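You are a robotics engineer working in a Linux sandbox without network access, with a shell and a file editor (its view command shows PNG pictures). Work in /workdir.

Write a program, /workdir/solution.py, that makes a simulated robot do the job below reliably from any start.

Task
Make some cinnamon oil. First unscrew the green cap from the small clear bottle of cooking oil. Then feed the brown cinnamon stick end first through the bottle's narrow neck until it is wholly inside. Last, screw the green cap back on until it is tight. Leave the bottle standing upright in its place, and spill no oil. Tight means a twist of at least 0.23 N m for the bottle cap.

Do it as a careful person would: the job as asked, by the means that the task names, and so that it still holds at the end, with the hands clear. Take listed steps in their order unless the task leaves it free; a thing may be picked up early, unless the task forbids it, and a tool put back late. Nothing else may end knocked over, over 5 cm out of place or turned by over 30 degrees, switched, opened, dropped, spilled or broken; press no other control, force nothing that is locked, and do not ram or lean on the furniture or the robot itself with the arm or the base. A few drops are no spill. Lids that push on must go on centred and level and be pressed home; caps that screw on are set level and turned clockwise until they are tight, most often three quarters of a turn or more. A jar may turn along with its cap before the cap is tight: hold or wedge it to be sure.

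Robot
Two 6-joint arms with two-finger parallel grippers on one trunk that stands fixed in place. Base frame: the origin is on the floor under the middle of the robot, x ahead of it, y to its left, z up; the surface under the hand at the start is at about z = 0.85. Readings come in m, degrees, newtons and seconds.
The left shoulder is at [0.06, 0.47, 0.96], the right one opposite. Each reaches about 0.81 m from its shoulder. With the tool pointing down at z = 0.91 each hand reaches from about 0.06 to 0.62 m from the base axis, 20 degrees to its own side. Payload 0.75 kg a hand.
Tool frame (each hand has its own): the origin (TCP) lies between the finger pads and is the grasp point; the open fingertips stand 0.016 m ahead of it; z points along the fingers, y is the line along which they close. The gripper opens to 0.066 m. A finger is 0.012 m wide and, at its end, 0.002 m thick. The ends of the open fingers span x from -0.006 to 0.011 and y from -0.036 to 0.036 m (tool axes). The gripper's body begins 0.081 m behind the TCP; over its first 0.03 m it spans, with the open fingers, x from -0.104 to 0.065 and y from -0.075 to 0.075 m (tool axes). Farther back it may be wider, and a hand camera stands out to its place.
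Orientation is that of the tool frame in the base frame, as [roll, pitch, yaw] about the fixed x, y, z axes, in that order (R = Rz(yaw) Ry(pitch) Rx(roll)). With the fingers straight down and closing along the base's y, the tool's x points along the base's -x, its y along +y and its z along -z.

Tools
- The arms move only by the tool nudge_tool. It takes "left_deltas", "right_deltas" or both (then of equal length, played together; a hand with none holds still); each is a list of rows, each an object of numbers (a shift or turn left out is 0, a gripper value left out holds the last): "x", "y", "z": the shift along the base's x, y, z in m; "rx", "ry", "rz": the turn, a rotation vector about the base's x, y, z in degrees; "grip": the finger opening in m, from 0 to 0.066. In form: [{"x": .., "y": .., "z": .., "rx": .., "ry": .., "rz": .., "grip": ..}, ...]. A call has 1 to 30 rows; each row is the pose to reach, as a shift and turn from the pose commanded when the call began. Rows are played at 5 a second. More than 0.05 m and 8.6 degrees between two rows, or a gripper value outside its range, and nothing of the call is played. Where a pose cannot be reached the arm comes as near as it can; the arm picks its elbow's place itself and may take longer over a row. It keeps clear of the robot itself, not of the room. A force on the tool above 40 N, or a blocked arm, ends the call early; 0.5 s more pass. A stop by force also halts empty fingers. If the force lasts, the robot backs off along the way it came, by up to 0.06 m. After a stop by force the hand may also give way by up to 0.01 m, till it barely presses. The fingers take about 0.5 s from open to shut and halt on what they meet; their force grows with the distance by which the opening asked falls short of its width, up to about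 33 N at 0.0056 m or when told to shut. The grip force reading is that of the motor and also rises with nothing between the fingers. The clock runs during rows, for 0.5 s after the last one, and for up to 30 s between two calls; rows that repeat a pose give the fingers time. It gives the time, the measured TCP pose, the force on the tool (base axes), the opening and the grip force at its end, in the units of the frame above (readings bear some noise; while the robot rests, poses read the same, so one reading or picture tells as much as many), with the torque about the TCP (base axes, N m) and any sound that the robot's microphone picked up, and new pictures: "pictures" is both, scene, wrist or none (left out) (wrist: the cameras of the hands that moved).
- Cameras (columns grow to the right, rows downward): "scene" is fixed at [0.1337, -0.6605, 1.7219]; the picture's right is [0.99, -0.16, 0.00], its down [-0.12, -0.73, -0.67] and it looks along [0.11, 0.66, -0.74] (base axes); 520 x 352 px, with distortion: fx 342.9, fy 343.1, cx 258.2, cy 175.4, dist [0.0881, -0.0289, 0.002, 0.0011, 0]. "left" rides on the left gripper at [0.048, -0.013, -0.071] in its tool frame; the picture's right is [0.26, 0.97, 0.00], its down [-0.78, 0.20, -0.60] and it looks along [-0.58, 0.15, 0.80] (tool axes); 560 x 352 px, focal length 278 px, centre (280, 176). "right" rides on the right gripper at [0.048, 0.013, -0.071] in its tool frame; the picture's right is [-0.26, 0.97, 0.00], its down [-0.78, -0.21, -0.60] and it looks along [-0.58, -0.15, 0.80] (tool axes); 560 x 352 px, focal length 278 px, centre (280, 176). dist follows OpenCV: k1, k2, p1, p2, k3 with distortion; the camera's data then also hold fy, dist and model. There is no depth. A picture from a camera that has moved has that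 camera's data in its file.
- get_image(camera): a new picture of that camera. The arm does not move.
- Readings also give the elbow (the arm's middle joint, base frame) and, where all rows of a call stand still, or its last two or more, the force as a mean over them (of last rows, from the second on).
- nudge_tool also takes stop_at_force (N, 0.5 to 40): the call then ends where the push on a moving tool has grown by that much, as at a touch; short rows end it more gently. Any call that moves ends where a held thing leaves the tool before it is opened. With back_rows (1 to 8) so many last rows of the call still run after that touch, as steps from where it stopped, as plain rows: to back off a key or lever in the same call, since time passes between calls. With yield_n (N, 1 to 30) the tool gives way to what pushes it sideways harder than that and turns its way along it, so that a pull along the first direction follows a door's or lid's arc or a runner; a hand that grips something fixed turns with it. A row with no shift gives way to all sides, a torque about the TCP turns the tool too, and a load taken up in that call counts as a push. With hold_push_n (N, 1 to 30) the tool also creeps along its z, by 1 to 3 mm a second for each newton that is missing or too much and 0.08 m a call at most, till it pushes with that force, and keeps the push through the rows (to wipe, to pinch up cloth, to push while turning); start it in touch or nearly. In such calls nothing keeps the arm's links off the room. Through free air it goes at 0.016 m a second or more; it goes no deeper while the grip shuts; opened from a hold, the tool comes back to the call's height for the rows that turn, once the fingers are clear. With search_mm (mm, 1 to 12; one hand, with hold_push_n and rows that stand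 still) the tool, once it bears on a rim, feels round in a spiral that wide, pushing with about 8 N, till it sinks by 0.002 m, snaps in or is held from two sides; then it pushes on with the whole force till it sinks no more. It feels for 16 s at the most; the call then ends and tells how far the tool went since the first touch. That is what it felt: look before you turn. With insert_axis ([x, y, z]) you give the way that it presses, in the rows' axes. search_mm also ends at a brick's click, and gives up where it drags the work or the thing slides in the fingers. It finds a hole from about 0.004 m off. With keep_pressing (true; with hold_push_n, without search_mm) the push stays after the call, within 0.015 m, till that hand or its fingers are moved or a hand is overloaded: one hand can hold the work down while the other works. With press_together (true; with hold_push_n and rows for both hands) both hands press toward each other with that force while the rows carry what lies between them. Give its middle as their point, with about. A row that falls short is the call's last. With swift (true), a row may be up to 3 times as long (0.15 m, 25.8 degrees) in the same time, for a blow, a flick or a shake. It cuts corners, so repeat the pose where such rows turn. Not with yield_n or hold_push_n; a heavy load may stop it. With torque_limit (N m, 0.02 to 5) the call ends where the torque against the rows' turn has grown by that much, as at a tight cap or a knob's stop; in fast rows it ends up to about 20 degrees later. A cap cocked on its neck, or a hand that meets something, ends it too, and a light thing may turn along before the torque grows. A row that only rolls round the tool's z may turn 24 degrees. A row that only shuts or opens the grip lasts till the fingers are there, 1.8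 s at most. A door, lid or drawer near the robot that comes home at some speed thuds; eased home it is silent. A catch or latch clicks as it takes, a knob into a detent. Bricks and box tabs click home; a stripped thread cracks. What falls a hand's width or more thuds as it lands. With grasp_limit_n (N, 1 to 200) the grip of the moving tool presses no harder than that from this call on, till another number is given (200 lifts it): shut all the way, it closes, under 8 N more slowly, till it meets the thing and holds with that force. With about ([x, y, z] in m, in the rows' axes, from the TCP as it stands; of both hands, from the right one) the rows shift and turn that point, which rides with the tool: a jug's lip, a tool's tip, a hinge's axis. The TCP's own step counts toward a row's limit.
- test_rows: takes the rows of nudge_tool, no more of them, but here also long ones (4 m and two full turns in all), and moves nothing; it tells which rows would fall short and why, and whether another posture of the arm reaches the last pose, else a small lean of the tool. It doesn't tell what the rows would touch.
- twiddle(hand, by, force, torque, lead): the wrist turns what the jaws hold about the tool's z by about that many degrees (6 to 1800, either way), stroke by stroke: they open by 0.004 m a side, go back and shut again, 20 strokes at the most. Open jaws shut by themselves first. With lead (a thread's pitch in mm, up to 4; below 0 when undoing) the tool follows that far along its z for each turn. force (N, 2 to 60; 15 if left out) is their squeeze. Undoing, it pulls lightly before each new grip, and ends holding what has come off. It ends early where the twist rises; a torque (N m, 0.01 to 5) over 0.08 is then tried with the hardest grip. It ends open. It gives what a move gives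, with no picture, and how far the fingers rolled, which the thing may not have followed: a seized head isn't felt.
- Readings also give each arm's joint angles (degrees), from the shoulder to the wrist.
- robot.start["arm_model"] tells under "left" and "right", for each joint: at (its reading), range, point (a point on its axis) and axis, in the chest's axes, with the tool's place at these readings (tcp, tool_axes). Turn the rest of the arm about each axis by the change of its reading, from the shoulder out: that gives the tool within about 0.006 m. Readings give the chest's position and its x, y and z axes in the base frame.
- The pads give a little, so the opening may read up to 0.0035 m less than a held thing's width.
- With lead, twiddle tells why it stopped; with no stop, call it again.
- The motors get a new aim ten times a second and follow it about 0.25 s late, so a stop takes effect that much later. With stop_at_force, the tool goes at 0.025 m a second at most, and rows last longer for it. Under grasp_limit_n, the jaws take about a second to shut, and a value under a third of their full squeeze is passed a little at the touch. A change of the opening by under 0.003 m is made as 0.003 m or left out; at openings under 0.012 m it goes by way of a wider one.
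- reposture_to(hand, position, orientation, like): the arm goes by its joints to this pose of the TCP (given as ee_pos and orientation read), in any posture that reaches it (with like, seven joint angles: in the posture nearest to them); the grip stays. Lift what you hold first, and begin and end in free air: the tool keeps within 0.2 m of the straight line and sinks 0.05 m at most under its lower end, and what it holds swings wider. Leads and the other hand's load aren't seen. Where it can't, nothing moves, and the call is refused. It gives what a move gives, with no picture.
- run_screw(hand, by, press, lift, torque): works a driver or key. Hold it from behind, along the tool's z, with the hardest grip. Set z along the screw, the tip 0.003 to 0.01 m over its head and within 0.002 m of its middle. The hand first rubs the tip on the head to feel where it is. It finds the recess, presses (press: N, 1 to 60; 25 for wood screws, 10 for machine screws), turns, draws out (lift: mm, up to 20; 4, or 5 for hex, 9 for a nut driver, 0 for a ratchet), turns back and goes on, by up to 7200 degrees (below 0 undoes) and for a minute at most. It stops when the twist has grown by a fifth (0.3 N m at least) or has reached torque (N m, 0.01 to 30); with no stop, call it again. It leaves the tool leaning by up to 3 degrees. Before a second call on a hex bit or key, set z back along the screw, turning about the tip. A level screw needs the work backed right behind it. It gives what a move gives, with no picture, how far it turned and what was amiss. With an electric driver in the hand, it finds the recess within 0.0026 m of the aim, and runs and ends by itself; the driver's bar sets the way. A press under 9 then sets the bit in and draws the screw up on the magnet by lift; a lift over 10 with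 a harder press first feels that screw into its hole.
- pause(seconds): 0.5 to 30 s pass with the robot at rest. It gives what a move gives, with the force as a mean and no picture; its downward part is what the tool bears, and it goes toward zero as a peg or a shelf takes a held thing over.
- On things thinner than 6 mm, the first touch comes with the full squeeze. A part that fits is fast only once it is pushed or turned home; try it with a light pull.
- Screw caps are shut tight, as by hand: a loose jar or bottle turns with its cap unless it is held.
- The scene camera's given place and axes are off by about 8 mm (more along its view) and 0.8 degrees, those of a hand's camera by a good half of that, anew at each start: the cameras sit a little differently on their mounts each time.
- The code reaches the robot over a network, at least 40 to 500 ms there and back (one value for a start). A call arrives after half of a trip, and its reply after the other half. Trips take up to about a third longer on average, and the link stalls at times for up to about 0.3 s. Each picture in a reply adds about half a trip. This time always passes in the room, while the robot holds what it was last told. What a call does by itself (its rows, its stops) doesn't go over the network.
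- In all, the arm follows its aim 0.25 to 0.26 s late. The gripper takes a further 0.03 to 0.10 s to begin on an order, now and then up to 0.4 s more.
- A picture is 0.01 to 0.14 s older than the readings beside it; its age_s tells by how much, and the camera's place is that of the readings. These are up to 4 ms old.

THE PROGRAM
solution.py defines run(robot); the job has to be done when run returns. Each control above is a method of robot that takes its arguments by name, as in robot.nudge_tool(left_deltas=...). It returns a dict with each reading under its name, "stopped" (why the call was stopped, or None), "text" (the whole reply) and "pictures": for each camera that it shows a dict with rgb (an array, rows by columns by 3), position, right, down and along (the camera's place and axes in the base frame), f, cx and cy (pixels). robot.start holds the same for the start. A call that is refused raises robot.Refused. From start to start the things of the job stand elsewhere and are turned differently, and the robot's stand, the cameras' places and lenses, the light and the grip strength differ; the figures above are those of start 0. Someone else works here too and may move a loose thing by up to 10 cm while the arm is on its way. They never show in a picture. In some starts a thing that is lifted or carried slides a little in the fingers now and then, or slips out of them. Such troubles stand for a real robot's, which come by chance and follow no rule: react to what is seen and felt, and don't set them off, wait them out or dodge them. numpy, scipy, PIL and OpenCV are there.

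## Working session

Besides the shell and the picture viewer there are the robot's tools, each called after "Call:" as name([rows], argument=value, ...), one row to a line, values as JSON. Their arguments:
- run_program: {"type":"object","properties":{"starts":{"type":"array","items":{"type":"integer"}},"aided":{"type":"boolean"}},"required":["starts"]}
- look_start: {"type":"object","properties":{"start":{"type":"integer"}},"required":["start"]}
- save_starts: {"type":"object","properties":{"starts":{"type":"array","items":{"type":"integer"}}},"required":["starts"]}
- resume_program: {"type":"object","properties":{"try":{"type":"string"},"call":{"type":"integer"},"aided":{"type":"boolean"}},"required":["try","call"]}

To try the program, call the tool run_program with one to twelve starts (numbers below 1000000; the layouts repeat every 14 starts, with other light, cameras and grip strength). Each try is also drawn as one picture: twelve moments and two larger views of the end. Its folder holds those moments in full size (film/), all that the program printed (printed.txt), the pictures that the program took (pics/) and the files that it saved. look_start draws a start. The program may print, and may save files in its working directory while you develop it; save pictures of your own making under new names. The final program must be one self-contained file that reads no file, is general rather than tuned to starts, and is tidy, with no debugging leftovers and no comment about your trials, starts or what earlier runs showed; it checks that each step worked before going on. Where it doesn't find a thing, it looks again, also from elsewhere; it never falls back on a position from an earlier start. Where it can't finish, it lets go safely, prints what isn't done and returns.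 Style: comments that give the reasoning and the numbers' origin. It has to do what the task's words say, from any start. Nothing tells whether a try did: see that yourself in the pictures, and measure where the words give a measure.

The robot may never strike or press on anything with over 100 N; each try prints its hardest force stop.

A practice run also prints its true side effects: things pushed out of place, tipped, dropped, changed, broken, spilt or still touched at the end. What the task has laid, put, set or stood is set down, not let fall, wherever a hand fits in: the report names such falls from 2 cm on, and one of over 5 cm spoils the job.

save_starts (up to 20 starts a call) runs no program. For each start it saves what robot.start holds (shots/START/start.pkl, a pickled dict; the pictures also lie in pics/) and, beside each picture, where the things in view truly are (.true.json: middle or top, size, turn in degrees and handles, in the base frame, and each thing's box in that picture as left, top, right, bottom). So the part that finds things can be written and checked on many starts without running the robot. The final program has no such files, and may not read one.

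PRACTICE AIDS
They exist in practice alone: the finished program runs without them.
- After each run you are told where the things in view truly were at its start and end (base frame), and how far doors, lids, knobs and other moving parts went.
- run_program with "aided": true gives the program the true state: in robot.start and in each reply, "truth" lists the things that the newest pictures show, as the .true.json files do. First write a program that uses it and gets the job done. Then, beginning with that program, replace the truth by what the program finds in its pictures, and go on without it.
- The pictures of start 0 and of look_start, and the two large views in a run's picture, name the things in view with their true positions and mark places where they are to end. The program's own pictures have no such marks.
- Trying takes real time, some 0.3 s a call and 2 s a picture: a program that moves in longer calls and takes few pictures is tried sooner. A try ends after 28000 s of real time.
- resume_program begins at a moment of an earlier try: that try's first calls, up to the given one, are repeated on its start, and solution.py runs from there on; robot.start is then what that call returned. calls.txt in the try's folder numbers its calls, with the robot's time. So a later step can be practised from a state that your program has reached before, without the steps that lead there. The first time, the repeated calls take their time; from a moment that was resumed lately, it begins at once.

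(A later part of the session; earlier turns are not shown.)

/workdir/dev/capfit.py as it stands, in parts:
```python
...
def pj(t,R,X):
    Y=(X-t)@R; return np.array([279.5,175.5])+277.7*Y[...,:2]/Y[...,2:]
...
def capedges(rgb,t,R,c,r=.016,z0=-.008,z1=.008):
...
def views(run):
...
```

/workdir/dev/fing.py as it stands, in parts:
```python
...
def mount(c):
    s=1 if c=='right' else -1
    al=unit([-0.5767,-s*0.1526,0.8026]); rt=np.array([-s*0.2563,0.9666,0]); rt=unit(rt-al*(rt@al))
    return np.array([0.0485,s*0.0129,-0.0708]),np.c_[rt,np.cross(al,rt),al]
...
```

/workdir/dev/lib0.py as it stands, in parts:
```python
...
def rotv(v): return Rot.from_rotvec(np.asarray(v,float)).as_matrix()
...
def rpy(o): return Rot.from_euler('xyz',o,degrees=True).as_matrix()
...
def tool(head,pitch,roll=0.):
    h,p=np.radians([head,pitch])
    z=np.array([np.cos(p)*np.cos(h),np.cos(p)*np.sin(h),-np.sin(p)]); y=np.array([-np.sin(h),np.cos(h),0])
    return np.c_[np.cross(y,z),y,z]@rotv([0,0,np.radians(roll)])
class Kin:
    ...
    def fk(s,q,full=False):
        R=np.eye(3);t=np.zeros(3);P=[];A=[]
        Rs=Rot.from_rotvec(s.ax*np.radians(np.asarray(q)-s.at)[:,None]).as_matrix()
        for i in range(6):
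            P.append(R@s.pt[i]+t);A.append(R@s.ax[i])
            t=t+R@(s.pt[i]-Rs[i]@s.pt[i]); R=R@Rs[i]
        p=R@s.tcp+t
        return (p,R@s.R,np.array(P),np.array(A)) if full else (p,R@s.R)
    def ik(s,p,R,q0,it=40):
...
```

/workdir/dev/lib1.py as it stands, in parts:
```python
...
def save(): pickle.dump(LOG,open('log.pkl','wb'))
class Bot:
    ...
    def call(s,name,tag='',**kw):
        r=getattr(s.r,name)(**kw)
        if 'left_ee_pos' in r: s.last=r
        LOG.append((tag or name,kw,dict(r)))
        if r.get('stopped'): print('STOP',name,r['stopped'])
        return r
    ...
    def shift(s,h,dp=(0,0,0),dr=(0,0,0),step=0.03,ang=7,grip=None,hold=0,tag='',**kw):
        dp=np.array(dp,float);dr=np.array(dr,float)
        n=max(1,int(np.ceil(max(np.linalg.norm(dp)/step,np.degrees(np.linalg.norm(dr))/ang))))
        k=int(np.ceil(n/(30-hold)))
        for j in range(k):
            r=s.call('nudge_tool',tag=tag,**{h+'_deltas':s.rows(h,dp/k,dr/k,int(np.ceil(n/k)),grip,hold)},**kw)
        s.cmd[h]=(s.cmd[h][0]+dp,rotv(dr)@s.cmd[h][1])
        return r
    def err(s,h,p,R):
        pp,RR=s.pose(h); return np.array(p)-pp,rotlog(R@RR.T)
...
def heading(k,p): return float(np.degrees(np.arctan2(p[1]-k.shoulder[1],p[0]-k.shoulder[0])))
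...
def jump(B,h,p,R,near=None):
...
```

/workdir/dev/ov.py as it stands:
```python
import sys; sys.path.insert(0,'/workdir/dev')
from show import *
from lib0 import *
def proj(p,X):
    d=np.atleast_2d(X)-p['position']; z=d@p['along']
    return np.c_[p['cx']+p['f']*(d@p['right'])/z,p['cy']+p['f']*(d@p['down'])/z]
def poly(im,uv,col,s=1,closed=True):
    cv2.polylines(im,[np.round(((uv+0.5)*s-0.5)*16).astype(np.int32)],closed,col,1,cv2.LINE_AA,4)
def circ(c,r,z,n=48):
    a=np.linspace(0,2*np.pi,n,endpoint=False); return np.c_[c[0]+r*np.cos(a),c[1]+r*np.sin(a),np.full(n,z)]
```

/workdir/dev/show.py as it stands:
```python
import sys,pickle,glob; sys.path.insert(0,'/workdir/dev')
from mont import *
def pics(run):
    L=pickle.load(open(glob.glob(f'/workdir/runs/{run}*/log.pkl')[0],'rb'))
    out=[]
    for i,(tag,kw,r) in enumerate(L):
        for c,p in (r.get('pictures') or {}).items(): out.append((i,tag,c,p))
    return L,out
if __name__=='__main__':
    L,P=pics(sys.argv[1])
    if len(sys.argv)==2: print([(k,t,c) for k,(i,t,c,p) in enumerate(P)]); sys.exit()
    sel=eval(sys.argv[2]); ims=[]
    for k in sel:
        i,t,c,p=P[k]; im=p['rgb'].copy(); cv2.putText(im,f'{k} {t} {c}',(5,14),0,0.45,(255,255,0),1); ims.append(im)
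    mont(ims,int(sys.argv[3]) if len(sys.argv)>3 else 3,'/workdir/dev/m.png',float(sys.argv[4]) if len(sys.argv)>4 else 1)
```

```bash
cd /workdir; cat > dev/ba.py <<'E'
import sys; sys.path.insert(0,'/workdir/dev')
from capfit import *
C0=np.array([.305,.061,1.023])
def prep(run):
    L,V,cal=views(run); sift=cv2.SIFT_create(contrastThreshold=.02)
    for v in V:
        v['cap']=capedges(v['rgb'],v['t'],v['Rc'],C0)
        g=cv2.cvtColor(v['rgb'],cv2.COLOR_RGB2GRAY); big=cv2.GaussianBlur(g,(0,0),4)
        m=((big>50)&(big<225)).astype(np.uint8)
        kp,de=sift.detectAndCompute(g,m); v['kp']=np.array([k.pt for k in kp])-.25; v['de']=de
    M=[]; bf=cv2.BFMatcher()
    for i,a in enumerate(V):
        for j,b in enumerate(V[:i]):
            if a['h']!=b['h']: continue
            mm=[m for m,n in bf.knnMatch(a['de'],b['de'],k=2) if m.distance<.7*n.distance]
            A=a['kp'][[m.queryIdx for m in mm]];Bq=b['kp'][[m.trainIdx for m in mm]]
            k=np.linalg.norm(A-Bq,axis=1)>3 if len(mm) else []
            if len(mm)<8 or k.sum()<8: continue
            A=np.c_[(A[k]-[279.5,175.5])/277.7,np.ones(k.sum())];Bq=np.c_[(Bq[k]-[279.5,175.5])/277.7,np.ones(k.sum())]
            s=np.random.RandomState(0).permutation(len(A))[:40]
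            M.append((i,j,A[s],Bq[s]))
    return L,V,cal,M
def epi(ta,Ra,tb,Rb,A,B):
    a=A@Ra.T;b=B@Rb.T;t=ta-tb; na=np.cross(t,a);nb=np.cross(t,b)
    return 277.7*(na*b).sum(1)/np.sqrt(((na@Rb)[:,:2]**2).sum(1)+((nb@Ra)[:,:2]**2).sum(1)+1e-9)
def pose(k,v,x,cal):
    p,R,P,A=k.fk(v['q'],True)
    # gravity moments about each joint (rough link masses)
    pts=[(P[1]+P[2])/2,(P[2]+P[4])/2,(P[4]+p)/2,p]; ms=[.8,.7,.9,0]; first=[1,2,4,5]
    tau=np.array([sum(m*9.81*np.cross(c-P[i],[0,0,-1])@A[i] for c,m,f in zip(pts,ms,first) if i<=f) for i in range(6)])
    dq=x[:6]+x[6:12]*tau
    p2,R2=k.fk(v['q']+dq); pos=v['pos']+p2-p; R=R2@R.T@v['R']
    pos=pos+R@x[12:15]*1e-3+x[18:21]*1e-3; R=R@rotv(np.radians(x[15:18]))
    Rb=rotv(np.radians(x[21:24])); pos=k.shoulder+Rb@(pos-k.shoulder); R=Rb@R
    tm,Rm=mount(v['h']); return pos+R@(tm+cal[:3]),R@rotv(cal[3:])@Rm,pos,R
def fit(L,V,cal,M,h,sig,x0=None):
    k=Kin(L[0][2],h); idx=[i for i,v in enumerate(V) if v['h']==h]; free=np.nonzero(sig>0)[0]
    def f(y,we=1,split=False):
        x=np.zeros(len(sig)); x[free]=y; T={i:pose(k,V[i],x,cal[h]) for i in idx}; r=[];e=[]
        for i in idx:
            c=V[i]['cap']
            if c is None: continue
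            X=c['X']*[1+x[24]/16,1+x[24]/16,1]; X[:,2]+=np.where(c['K']==0,x[25]*1e-3,0)
            r.append(((pj(*T[i][:2],C0+X)-c['e'])*c['n']).sum(1)*np.where(c['K']==1,.05,.5))
        for i,j,A,B in M:
            if i in T: e.append(epi(*T[i][:2],*T[j][:2],A,B)*we)
        if split: return r,e,T
        return np.concatenate(r+e+[y/sig[free]])
    y=np.zeros(len(free))
    for we,fs in((0,5),(.3,2),(1,1)): y=least_squares(f,y,args=(we,),loss='cauchy',f_scale=fs,x_scale=sig[free],max_nfev=20).x
    r,e,T=f(y,1,True); x=np.zeros(len(sig)); x[free]=y
    print('  ',h,'cap rms px %.2f'%(2*np.sqrt(np.mean([np.mean(a**2) for a in r]))),'epi med %.2f'%np.median(np.abs(np.concatenate(e))),'dq',x[:6].round(1),'k',x[6:12].round(2),'mt',x[12:15].round(1),'mr',x[15:18].round(1),'base',x[18:24].round(1),'cap',x[24:].round(2))
    return x,T
if __name__=='__main__':
    np.set_printoptions(linewidth=250)
    for run in sys.argv[1:]:
        D=prep(run); print(run,len(D[3]))
        for h in('left','right'):
            for sig in(np.r_[[3]*6,[0]*6,[0]*12,.5,.5],np.r_[[3]*6,0,.3,.3,1,1,0,[0]*12,.5,.5],np.r_[[3]*6,0,.3,.3,1,1,0,[5]*3,[2]*3,[5]*3,[.5]*3,.5,.5]): fit(*D,h,sig)
E
time python3 dev/ba.py 005 007_start0 007_start28
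```

```text
005 365
   left cap rms px 1.38 epi med 30.42 dq [-0.7 -1.8  0.8  3.1 -1.2  1.5] k [0. 0. 0. 0. 0. 0.] mt [0. 0. 0.] mr [0. 0. 0.] base [0. 0. 0. 0. 0. 0.] cap [0.   8.84]
   left cap rms px 0.88 epi med 30.51 dq [-0.7 -1.4  2.5  3.  -1.4  1.6] k [ 0.    0.05 -0.32  0.14 -0.13  0.  ] mt [0. 0. 0.] mr [0. 0. 0.] base [0. 0. 0. 0. 0. 0.] cap [-0.14  0.36]
   left cap rms px 0.52 epi med 29.99 dq [-0.5  0.4 -0.5  3.1 -0.9  1.4] k [ 0.   -0.01  0.05 -0.03 -0.12  0.  ] mt [-0.7 -0.3 -0.5] mr [-0.4 -0.  -0.4] base [-1.4  4.9  1.1  0.1 -0.   0. ] cap [-0.34 -0.03]
   right cap rms px 0.98 epi med 4.70 dq [ 0.1  0.9 -1.2 -2.6  2.6 -3.5] k [0. 0. 0. 0. 0. 0.] mt [0. 0. 0.] mr [0. 0. 0.] base [0. 0. 0. 0. 0. 0.] cap [-0.27 -0.43]
   right cap rms px 0.79 epi med 4.67 dq [ 0.2  1.2 -0.8 -2.6  2.6 -3.5] k [ 0.   -0.09 -0.08  0.11  0.22  0.  ] mt [0. 0. 0.] mr [0. 0. 0.] base [0. 0. 0. 0. 0. 0.] cap [-0.12 -0.05]
   right cap rms px 0.67 epi med 4.82 dq [ 0.   0.  -0.4 -2.6  2.9 -1.2] k [0.   0.03 0.14 0.6  0.03 0.  ] mt [-0.5  0.6 -0.1] mr [ 0.2 -0.1 -2.4] base [ 1.5  8.6 -1.6  0.8  0.3 -0. ] cap [-0.34 -0.1 ]
007_start0 334
   left cap rms px 1.27 epi med 19.27 dq [-0.6 -1.7  0.9  3.  -1.4  1.5] k [0. 0. 0. 0. 0. 0.] mt [0. 0. 0.] mr [0. 0. 0.] base [0. 0. 0. 0. 0. 0.] cap [-0.16  7.36]
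   left cap rms px 0.87 epi med 19.30 dq [-0.6 -1.3  2.3  3.  -1.4  1.5] k [ 0.    0.04 -0.29  0.05 -0.11  0.  ] mt [0. 0. 0.] mr [0. 0. 0.] base [0. 0. 0. 0. 0. 0.] cap [-0.28  0.51]
   left cap rms px 0.57 epi med 19.50 dq [-0.4  0.6  0.5  3.  -1.1  1.2] k [ 0.   -0.   -0.04  0.52  0.1   0.  ] mt [-1.1 -0.1  3.2] mr [-0.2 -0.  -0.6] base [-0.8  3.4  6.7 -0.3 -0.2  0.1] cap [-0.63 -0.08]
   right cap rms px 1.08 epi med 1.15 dq [ 0.1  1.  -1.3 -2.6  2.6 -3.5] k [0. 0. 0. 0. 0. 0.] mt [0. 0. 0.] mr [0. 0. 0.] base [0. 0. 0. 0. 0. 0.] cap [-0.39 -1.05]
   right cap rms px 0.90 epi med 1.14 dq [ 0.1  1.2 -0.5 -2.6  2.7 -3.5] k [ 0.   -0.08 -0.15 -0.02  0.08  0.  ] mt [0. 0. 0.] mr [0. 0. 0.] base [0. 0. 0. 0. 0. 0.] cap [-0.2  -0.17]
   right cap rms px 0.68 epi med 0.78 dq [-0.   0.2 -0.6 -2.7  2.8 -3.6] k [ 0.   -0.01  0.07  0.2   0.06  0.  ] mt [-0.7  0.5 -0.8] mr [ 0.3  0.  -0.1] base [ 0.5  6.7 -0.9  0.5  0.9  0. ] cap [-0.46 -0.25]
007_start28 350
   left cap rms px 1.35 epi med 29.50 dq [-0.8 -1.5  0.8  3.1 -1.2  1.5] k [0. 0. 0. 0. 0. 0.] mt [0. 0. 0.] mr [0. 0. 0.] base [0. 0. 0. 0. 0. 0.] cap [-0.09  7.01]
   left cap rms px 0.97 epi med 29.50 dq [-0.8 -1.   1.6  3.1 -1.1  1.5] k [ 0.    0.03 -0.2   0.39 -0.29  0.  ] mt [0. 0. 0.] mr [0. 0. 0.] base [0. 0. 0. 0. 0. 0.] cap [-0.2   0.41]
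   left cap rms px 0.78 epi med 29.91 dq [-0.8  0.3 -0.5  3.1 -0.7  1.4] k [ 0.    0.01  0.05  0.2  -0.17  0.  ] mt [ 0.1 -0.5 -2. ] mr [-0.4 -0.1 -0.5] base [-1.7  3.3 -0.3  0.1 -0.5  0. ] cap [-0.16  0.08]
   right cap rms px 1.19 epi med 8.63 dq [ 0.2  1.1 -1.3 -2.6  2.7 -3.6] k [0. 0. 0. 0. 0. 0.] mt [0. 0. 0.] mr [0. 0. 0.] base [0. 0. 0. 0. 0. 0.] cap [-0.37 -1.61]
   right cap rms px 0.95 epi med 8.65 dq [ 0.2  1.6 -1.2 -2.6  2.7 -3.6] k [ 0.   -0.13  0.01  0.06 -0.04  0.  ] mt [0. 0. 0.] mr [0. 0. 0.] base [0. 0. 0. 0. 0. 0.] cap [-0.21 -0.56]
   right cap rms px 0.86 epi med 8.84 dq [ 0.1  0.1 -0.6 -2.6  2.8 -1.4] k [ 0.   -0.03  0.13  0.27  0.05  0.  ] mt [-0.2  0.4 -0.5] mr [ 0.1  0.  -2.3] base [ 1.   7.5 -1.4  0.6  0.9  0. ] cap [-0.3  -0.59]
real	2m33.243s
user	3m10.670s
sys	0m1.000s
```

```bash
cd /workdir; cat > dev/e3.py <<'E'
def run(robot):
    np.set_printoptions(suppress=True,linewidth=150)
    B=Bot(robot)
    try:
      for h,p,pitch in (('left',np.array([.33,.17,1.1]),90),('right',np.array([.3,-.07,1.0]),5)):
        R=tool(heading(B.kin[h],p),pitch)
        def rep(s,tgt=None):
            dp,dr=B.err(h,p if tgt is None else tgt,R); print(s,(-dp*1e3).round(1),np.degrees(-dr).round(1),np.round(B.last[h+'_force']),'%.1f'%B.last['t'])
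        jump(B,h,p,R); rep('jump')
        B.call('pause',seconds=2); rep('pause')
        for i in range(3): B.shift(h,hold=2); rep('still')
        t=p.copy()
        for d in [(0,0,3),(0,0,3),(0,0,-3),(0,0,-3),(2,0,0),(2,0,0),(-2,0,0),(-2,0,0),(0,2,0),(0,2,0),(0,-2,0),(0,-2,0),(0,0,30),(0,0,-30)]:
            t=t+np.array(d)*1e-3; B.shift(h,np.array(d)*1e-3,hold=2); rep(str(d),t)
        B.call('pause',seconds=3); rep('pause')
        B.shift(h,hold=10); rep('still')
        for i in range(4):
            dp,dr=B.err(h,p,R); B.shift(h,dp*.7,dr*.7,hold=1); rep('fix')
    finally: save()
E
cat dev/lib0.py dev/lib1.py dev/e3.py > solution.py
```

```text
(no output)
```

Call:
run_program(starts=[0], aided=true)

```text
start 0: the program ran to its end; ended at 79 s after 50 calls; force stops 0; side effects: none; picture: runs/008_start0/film.png
truly, at the start (base frame, m): cooking oil bottle middle [0.305, 0.061, 0.939], turned -155.0 degrees; cinnamon stick middle [0.459, -0.028, 0.856], turned 14.0 degrees; saucepan lid middle [0.5, 0.717, 0.965], turned 90.0 degrees; teaspoon middle [0.54, -0.54, 0.857], turned 90.0 degrees; dahlia middle [0.66, 0.388, 0.952], turned -1.0 degrees; bottle cap middle [0.305, 0.061, 1.023], turned -155.0 degrees; bud vase middle [0.633, 0.4, 0.917], turned 0.0 degrees; saucepan middle [0.5, 0.8, 0.899], turned 90.0 degrees; bottle cap middle [0.569, 0.18, 0.961], turned 0.0 degrees
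truly, at the end (base frame, m): cooking oil bottle middle [0.305, 0.061, 0.939], turned -155.0 degrees; cinnamon stick middle [0.459, -0.028, 0.856], turned 14.0 degrees; bottle cap middle [0.305, 0.061, 1.023], turned -155.0 degrees; bottle cap middle [0.569, 0.18, 0.961], turned 0.0 degrees; chilli sauce bottle middle [0.569, 0.18, 0.908], turned 0.0 degrees; ceramic pot middle [0.703, -0.015, 0.902], turned 80.0 degrees; dahlia middle [0.66, 0.388, 0.952], turned -1.0 degrees; bud vase middle [0.633, 0.4, 0.917], turned 0.0 degrees
. -2.  6.] 13.9
(2, 0, 0) [-1.8 -0.1 -3.4] [0.5 0.5 0.1] [-6.  6. -1.] 15.2
(2, 0, 0) [-2.1  0.2 -4.9] [0.7 0.6 0.1] [-12.  11.  -7.] 16.6
(-2, 0, 0) [-0.   0.2 -4.9] [0.7 0.5 0.1] [1. 0. 3.] 17.9
(-2, 0, 0) [ 1.4  0.3 -6.4] [0.9 0.7 0.2] [ 6. -5.  7.] 19.2
(0, 2, 0) [ 1.  -1.4 -8.5] [1.  0.8 0.2] [ 7. -6.  6.] 20.6
(0, 2, 0) [ 0.5 -2.9 -9.9] [1.3 1.  0.2] [  8. -11.   6.] 21.9
(0, -2, 0) [ 0.5 -0.9 -9.9] [1.3 1.  0.2] [ 2.  0. -0.] 23.2
(0, -2, 0) [ 0.5  0.8 -9.1] [1.2 0.9 0.2] [-4.  6. -7.] 24.6
(0, 0, 30) [ 0.2  0.8 -5.2] [0.5 0.3 0.2] [-11.  12. -12.] 25.9
(0, 0, -30) [  2.   -1.2 -13.4] [1.6 1.3 0.2] [ 12. -12.   8.] 27.3
pause [  1.9  -1.1 -13.4] [1.6 1.3 0.2] [  9. -10.   6.] 31.0
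still [  1.8  -0.9 -13.3] [1.6 1.3 0.2] [ 8. -9.  5.] 33.9
fix [ 1.5 -0.5 -9.3] [ 1.   0.9 -0.1] [ 4. -3. -3.] 35.1
fix [ 0.5  0.3 -2.1] [ 0.1  0.1 -0.1] [ 6. -5. -2.] 36.2
fix [-0.  -0.5 -0.6] [ 0.  -0.  -0.1] [ 1.  1. -6.] 37.3
fix [ 0.1 -0.6 -0. ] [-0.1 -0.1 -0.1] [ 5. -6. -2.] 38.5
jump [ 1.8 -1.1 -2.2] [-0.4  0.3 -0.1] [0. 2. 7.] 42.5
pause [ 0.5 -0.6 -3.4] [-0.5  0.3 -0. ] [ 1. -2.  6.] 45.2
still [ 0.4 -0.7 -3.6] [-0.6  0.4  0.1] [ 1. -2.  6.] 46.6
still [ 0.3 -0.7 -3.8] [-0.6  0.4  0.1] [ 1. -2.  6.] 47.9
still [ 0.3 -0.6 -4.2] [-0.6  0.4  0.1] [ 0. -2.  6.] 49.2
(0, 0, 3) [ 0.2 -0.9 -8.4] [-0.9  0.5 -0. ] [-1. -1. -1.] 50.6
(0, 0, 3) [ -0.3  -0.9 -13.1] [-1.4  0.9 -0. ] [ 2.  1. -6.] 51.9
(0, 0, -3) [-0.3 -0.9 -9.9] [-1.3  0.9  0.1] [1. 1. 0.] 53.2
(0, 0, -3) [-0.4 -0.3 -4.8] [-0.8  0.6  0. ] [2. 0. 4.] 54.6
(2, 0, 0) [-1.7 -0.9 -4.7] [-0.8  0.5  0.2] [-4. -3.  6.] 55.9
(2, 0, 0) [-2.4 -1.3 -4.8] [-0.8  0.5  0.2] [-6. -7.  2.] 57.2
(-2, 0, 0) [-0.2 -1.3 -4.8] [-0.7  0.6  0.1] [ 0. -1.  6.] 58.5
(-2, 0, 0) [ 0.9 -0.9 -5. ] [-0.7  0.6  0. ] [ 2. -1.  2.] 59.9
(0, 2, 0) [ 0.2 -2.7 -5.2] [-0.7  0.6  0. ] [-0. -3.  3.] 61.2
(0, 2, 0) [-0.8 -3.1 -6.2] [-0.8  0.7 -0.1] [ -4. -10.   3.] 62.5
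(0, -2, 0) [-0.8 -0.9 -6.1] [-0.8  0.6  0. ] [-3. -2.  1.] 63.9
(0, -2, 0) [-0.3  0.7 -6.2] [-0.8  0.5  0.2] [0. 5. 0.] 65.2
(0, 0, 30) [ -0.6  -0.  -18.6] [-2.1  1.3  0.2] [ -2.   0. -11.] 66.6
(0, 0, -30) [-0.2  1.2 -1.9] [-0.3  0.4  0.1] [1. 2. 7.] 67.9
pause [-0.3  0.6 -2.9] [-0.4  0.5  0.2] [-1.  2.  5.] 71.6
still [-0.1  0.1 -3.5] [-0.5  0.5  0.2] [-0.  0.  6.] 74.6
fix [ 1.2 -0.6 -2.5] [-0.3  0.3 -0.4] [2. 1. 5.] 75.7
fix [-0.2  0.2 -2.5] [-0.3  0.1 -0. ] [1. 2. 3.] 76.8
fix [-0.3  0.2 -2.6] [-0.3  0.1 -0.1] [3. 3. 0.] 78.0
fix [-1.6  0.8 -1.9] [-0.1 -0.1  0.5] [1. 5. 2.] 79.1
```

```bash
cd /workdir; head -9 runs/008_start0/printed.txt; cat > dev/fr.py <<'E'
import sys; sys.path.insert(0,'/workdir/dev')
from ov import *
np.set_printoptions(precision=2,suppress=True,linewidth=200)
L,_=pics(sys.argv[1]); K={h:Kin(L[0][2],h) for h in('left','right')}; cmd={}
for tag,kw,r in L[1:]:
    if tag=='reposture_to': h=kw['hand']; cmd[h]=(np.array(kw['position']),rpy(kw['orientation']))
    for hh in K:
        if hh+'_deltas' in kw:
            h=hh; d=kw[h+'_deltas'][-1]; cmd[h]=(cmd[h][0]+[d['x'],d['y'],d['z']],rotv(np.radians([d['rx'],d['ry'],d['rz']]))@cmd[h][1])
    q=np.array(r[h+'_joint angles'])[[0,1,3,4,5,6]]; qc,e=K[h].ik(*cmd[h],q)
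    p,R,P,A=K[h].fk(q,True); J=np.r_[np.cross(A,p-P).T,A.T]
    tau=-J.T@np.r_[r[h+'_force'],r[h+'_ft_torque']]
    print(h[0],tag[:5],'qc-q',qc-q,'tau',tau)
E
python3 dev/fr.py 008 | awk 'NR<=3 || NR%2==0'
```

```text
jump [-1.   2.8 -5.1] [0.8 0.7 0.2] [-10.  11.  -7.] 1.8
pause [-1.   1.8 -4.7] [0.7 0.7 0.1] [-7. 10. -4.] 4.5
still [-0.9  1.6 -4.7] [0.7 0.6 0.1] [-8.  8. -4.] 5.9
still [-0.8  1.4 -4.6] [0.7 0.6 0.1] [-6.  7. -3.] 7.2
still [-0.7  1.1 -4.7] [0.7 0.6 0.1] [-4.  7. -3.] 8.5
(0, 0, 3) [-0.4  0.8 -5.7] [0.4 0.4 0.1] [-10.  12. -10.] 9.9
(0, 0, 3) [-0.3  0.7 -5.3] [0.4 0.4 0.1] [-10.  12.  -9.] 11.2
(0, 0, -3) [-0.3  0.7 -2.4] [0.5 0.5 0.1] [ 2. -2.  5.] 12.5
(0, 0, -3) [ 0.4  0.2 -2.7] [0.4 0.4 0.1] [ 2. -2.  6.] 13.9
l repos qc-q [ 0.11 -0.05 -0.91  0.   -0.1  -0.05] tau [-0.12 -1.29 -4.73 -0.15 -3.35  0.05]
l pause qc-q [ 0.01 -0.15 -0.81  0.   -0.1  -0.05] tau [ 0.32 -0.48 -3.45  0.04 -2.74  0.05]
l nudge qc-q [ 0.01 -0.15 -0.71  0.    0.   -0.15] tau [-0.15 -0.3  -3.18 -0.15 -2.6   0.02]
l nudge qc-q [ 0.01 -0.15 -0.71  0.    0.   -0.15] tau [ 0.29 -0.27 -2.58  0.08 -2.12  0.03]
l nudge qc-q [ 0.01 -0.12 -0.96  0.    0.43 -0.15] tau [ 0.13 -1.35 -4.69 -0.02 -2.64  0.03]
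l nudge qc-q [ 0.02 -0.23 -0.16 -0.   -0.27 -0.15] tau [-0.08  1.5   1.59 -0.12  0.13  0.02]
l nudge qc-q [-0.2  -0.16 -0.41  0.   -0.09 -0.36] tau [-0.37  0.59 -1.8  -0.25 -1.99  0.01]
l nudge qc-q [ 0.   -0.46 -0.31  0.1  -0.09 -0.16] tau [ 0.32  0.64  0.5   0.09 -0.24 -0.02]
l nudge qc-q [-0.08 -1.07 -0.18  0.1  -0.02 -0.24] tau [0.47 1.08 2.98 0.2  1.52 0.03]
l nudge qc-q [-0.08 -1.07 -0.58  0.1  -0.02 -0.24] tau [ 0.56 -0.54 -0.3   0.21 -0.12  0.02]
l nudge qc-q [ 0.01 -0.03 -0.96  0.1   0.43 -0.15] tau [ 0.01 -1.54 -4.83 -0.05 -2.83  0.05]
l pause qc-q [ 0.01 -1.55 -0.51  0.1   0.   -0.15] tau [-0.14  0.19  3.3  -0.1   2.24 -0.01]
l nudge qc-q [ 0.05 -1.89 -1.03  0.07  0.16  0.05] tau [ 0.45 -1.89 -0.25  0.24  0.88  0.02]
l nudge qc-q [ 0.19 -1.68 -1.23  0.06  0.34  0.2 ] tau [ 0.52 -2.46 -1.72  0.29  0.12 -0.  ]
r repos qc-q [ 0.34 -0.17  0.07  0.29 -0.45 -0.24] tau [-0.3   2.71  2.71  0.04  1.   -0.02]
r nudge qc-q [ 0.14 -0.28 -0.03  0.29 -0.35 -0.24] tau [ 0.79  2.37  1.37 -0.18  0.77  0.05]
r nudge qc-q [ 0.14 -0.27 -0.13  0.29 -0.24 -0.24] tau [ 0.57  2.55  1.67 -0.12  0.88  0.05]
r nudge qc-q [ 0.04 -1.36 -0.42  0.19  0.03 -0.14] tau [ 0.52 -2.61 -1.58 -0.06 -0.86  0.09]
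r nudge qc-q [ 0.04 -0.27 -0.13  0.19 -0.54 -0.24] tau [ 0.6   1.59  1.59 -0.16  0.49  0.03]
r nudge qc-q [-0.09 -0.08 -0.57  0.09 -0.31 -0.02] tau [-0.61  1.45 -1.44  0.17  0.35 -0.01]
r nudge qc-q [ 0.34 -0.37 -0.03  0.59 -0.44 -0.54] tau [ 0.96  1.12  0.95 -0.27  0.45  0.03]
r nudge qc-q [ 0.28 -0.18 -0.65  0.38 -0.22 -0.4 ] tau [ 0.49  1.59 -1.74 -0.1   0.31  0.04]
r nudge qc-q [-0.06 -0.67  0.07  0.09 -0.44 -0.14] tau [-0.98 -0.13  1.23  0.26  0.07 -0.02]
r nudge qc-q [ 0.04 -0.27  0.17  0.39 -0.44 -0.44] tau [ 0.01  2.91  2.92 -0.01  1.1  -0.  ]
r nudge qc-q [ 0.04 -0.37  0.07  0.39 -0.34 -0.44] tau [-0.18  2.34  1.83  0.07  0.84  0.02]
r nudge qc-q [ 0.08 -0.7  -0.04 -0.   -0.38 -0.14] tau [ 0.26  0.95  1.33 -0.14  0.32 -0.04]
r nudge qc-q [-0.12 -1.11 -0.1   0.25 -0.03 -0.18] tau [-0.63  0.22  1.51  0.14  0.01 -0.03]
```

```bash
cd /workdir; cat > dev/fr2.py <<'E'
import sys; sys.path.insert(0,'/workdir/dev')
from ov import *
np.set_printoptions(precision=2,suppress=True,linewidth=200)
rows=[]
for run in ['005','007_start0','007_start28']:
  L,_=pics(run); K={h:Kin(L[0][2],h) for h in('left','right')}; prev={h:K[h].at for h in K}
  for n,(tag,kw,r) in enumerate(L[:-1]):
    if tag!='reposture_to': continue
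    h=kw['hand']; r=L[n+1][2] if L[n+1][0]=='pause' else r
    q=np.array(r[h+'_joint angles'])[[0,1,3,4,5,6]]; qc,e=K[h].ik(np.array(kw['position']),rpy(kw['orientation']),q)
    p,R,P,A=K[h].fk(q,True)
    arm=lambda X:np.array([np.cross(X-P[i],[0,0,-1])@A[i] for i in range(6)])
    rows.append((run,h,qc-q,q-prev[h],arm(P[2]),arm(P[4]),arm(p),q)); prev[h]=q
for j in range(6):
  for run in ['005','007_start0','007_start28']:
    R=[r for r in rows if abs(r[3][j])>2 and abs(r[7][4])>20 and r[0]==run]
    u=np.array([r[2][j] for r in R]); s=np.sign([r[3][j] for r in R]); m=np.array([r[6][j] for r in R]); w=np.array([r[5][j] for r in R])
    out=''
    for sg in(1,-1):
        k=s==sg; A=np.c_[np.ones(k.sum()),m[k]]; c=np.linalg.lstsq(A,u[k],rcond=None)[0] if j in(1,2,4) else np.array([u[k].mean(),0]); out+=f' | dir {sg} n={k.sum()} c={c} sd={np.std(A@c-u[k]):.2f} mean {u[k].mean():.2f}'
    print(j,run,out,'arm %.2f..%.2f'%(m.min(),m.max()))
E
python3 dev/fr2.py
```

```text
0 005  | dir 1 n=7 c=[0.13 0.  ] sd=0.10 mean 0.13 | dir -1 n=6 c=[-0.14  0.  ] sd=0.06 mean -0.14 arm 0.00..0.00
0 007_start0  | dir 1 n=7 c=[0.19 0.  ] sd=0.11 mean 0.19 | dir -1 n=6 c=[-0.07  0.  ] sd=0.06 mean -0.07 arm 0.00..0.00
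0 007_start28  | dir 1 n=7 c=[0.09 0.  ] sd=0.09 mean 0.09 | dir -1 n=6 c=[-0.14  0.  ] sd=0.10 mean -0.14 arm 0.00..0.00
1 005  | dir 1 n=11 c=[ 0.25 -0.83] sd=0.09 mean -0.14 | dir -1 n=11 c=[-0.26 -3.43] sd=0.20 mean -1.80 arm 0.25..0.55
1 007_start0  | dir 1 n=11 c=[-0.15 -0.07] sd=0.04 mean -0.18 | dir -1 n=11 c=[-0.6  -2.85] sd=0.16 mean -1.88 arm 0.25..0.55
1 007_start28  | dir 1 n=11 c=[ 0.22 -0.82] sd=0.08 mean -0.17 | dir -1 n=11 c=[-0.51 -2.87] sd=0.15 mean -1.79 arm 0.25..0.55
2 005  | dir 1 n=13 c=[-0.5   1.31] sd=0.14 mean -0.01 | dir -1 n=11 c=[-1.32  1.61] sd=0.13 mean -0.71 arm 0.28..0.45
2 007_start0  | dir 1 n=13 c=[ 0.6  -1.53] sd=0.19 mean 0.02 | dir -1 n=11 c=[-0.54 -0.36] sd=0.15 mean -0.68 arm 0.28..0.45
2 007_start28  | dir 1 n=13 c=[ 0.19 -0.56] sd=0.09 mean -0.02 | dir -1 n=11 c=[ 0.23 -2.48] sd=0.19 mean -0.71 arm 0.28..0.45
3 005  | dir 1 n=4 c=[0.22 0.  ] sd=0.20 mean 0.22 | dir -1 n=7 c=[0.05 0.  ] sd=0.28 mean 0.05 arm -0.10..0.10
3 007_start0  | dir 1 n=4 c=[0.16 0.  ] sd=0.24 mean 0.16 | dir -1 n=7 c=[-0.05  0.  ] sd=0.36 mean -0.05 arm -0.10..0.10
3 007_start28  | dir 1 n=4 c=[0.39 0.  ] sd=0.19 mean 0.39 | dir -1 n=7 c=[-0.3  0. ] sd=0.27 mean -0.30 arm -0.10..0.10
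4 005  | dir 1 n=9 c=[ 0.31 -2.02] sd=0.19 mean 0.12 | dir -1 n=16 c=[-0.2 -1.6] sd=0.17 mean -0.40 arm -0.01..0.20
4 007_start0  | dir 1 n=9 c=[ 0.13 -0.37] sd=0.18 mean 0.10 | dir -1 n=16 c=[-0.4   0.38] sd=0.20 mean -0.35 arm -0.01..0.20
4 007_start28  | dir 1 n=9 c=[0.1  0.48] sd=0.18 mean 0.15 | dir -1 n=16 c=[-0.33 -0.09] sd=0.13 mean -0.34 arm -0.01..0.20
5 005  | dir 1 n=18 c=[0.06 0.  ] sd=0.25 mean 0.06 | dir -1 n=15 c=[-0.19  0.  ] sd=0.23 mean -0.19 arm -0.00..0.00
5 007_start0  | dir 1 n=18 c=[0.15 0.  ] sd=0.27 mean 0.15 | dir -1 n=15 c=[-0.19  0.  ] sd=0.24 mean -0.19 arm -0.00..0.00
5 007_start28  | dir 1 n=18 c=[0.21 0.  ] sd=0.24 mean 0.21 | dir -1 n=15 c=[-0.16  0.  ] sd=0.30 mean -0.16 arm -0.00..0.00
```

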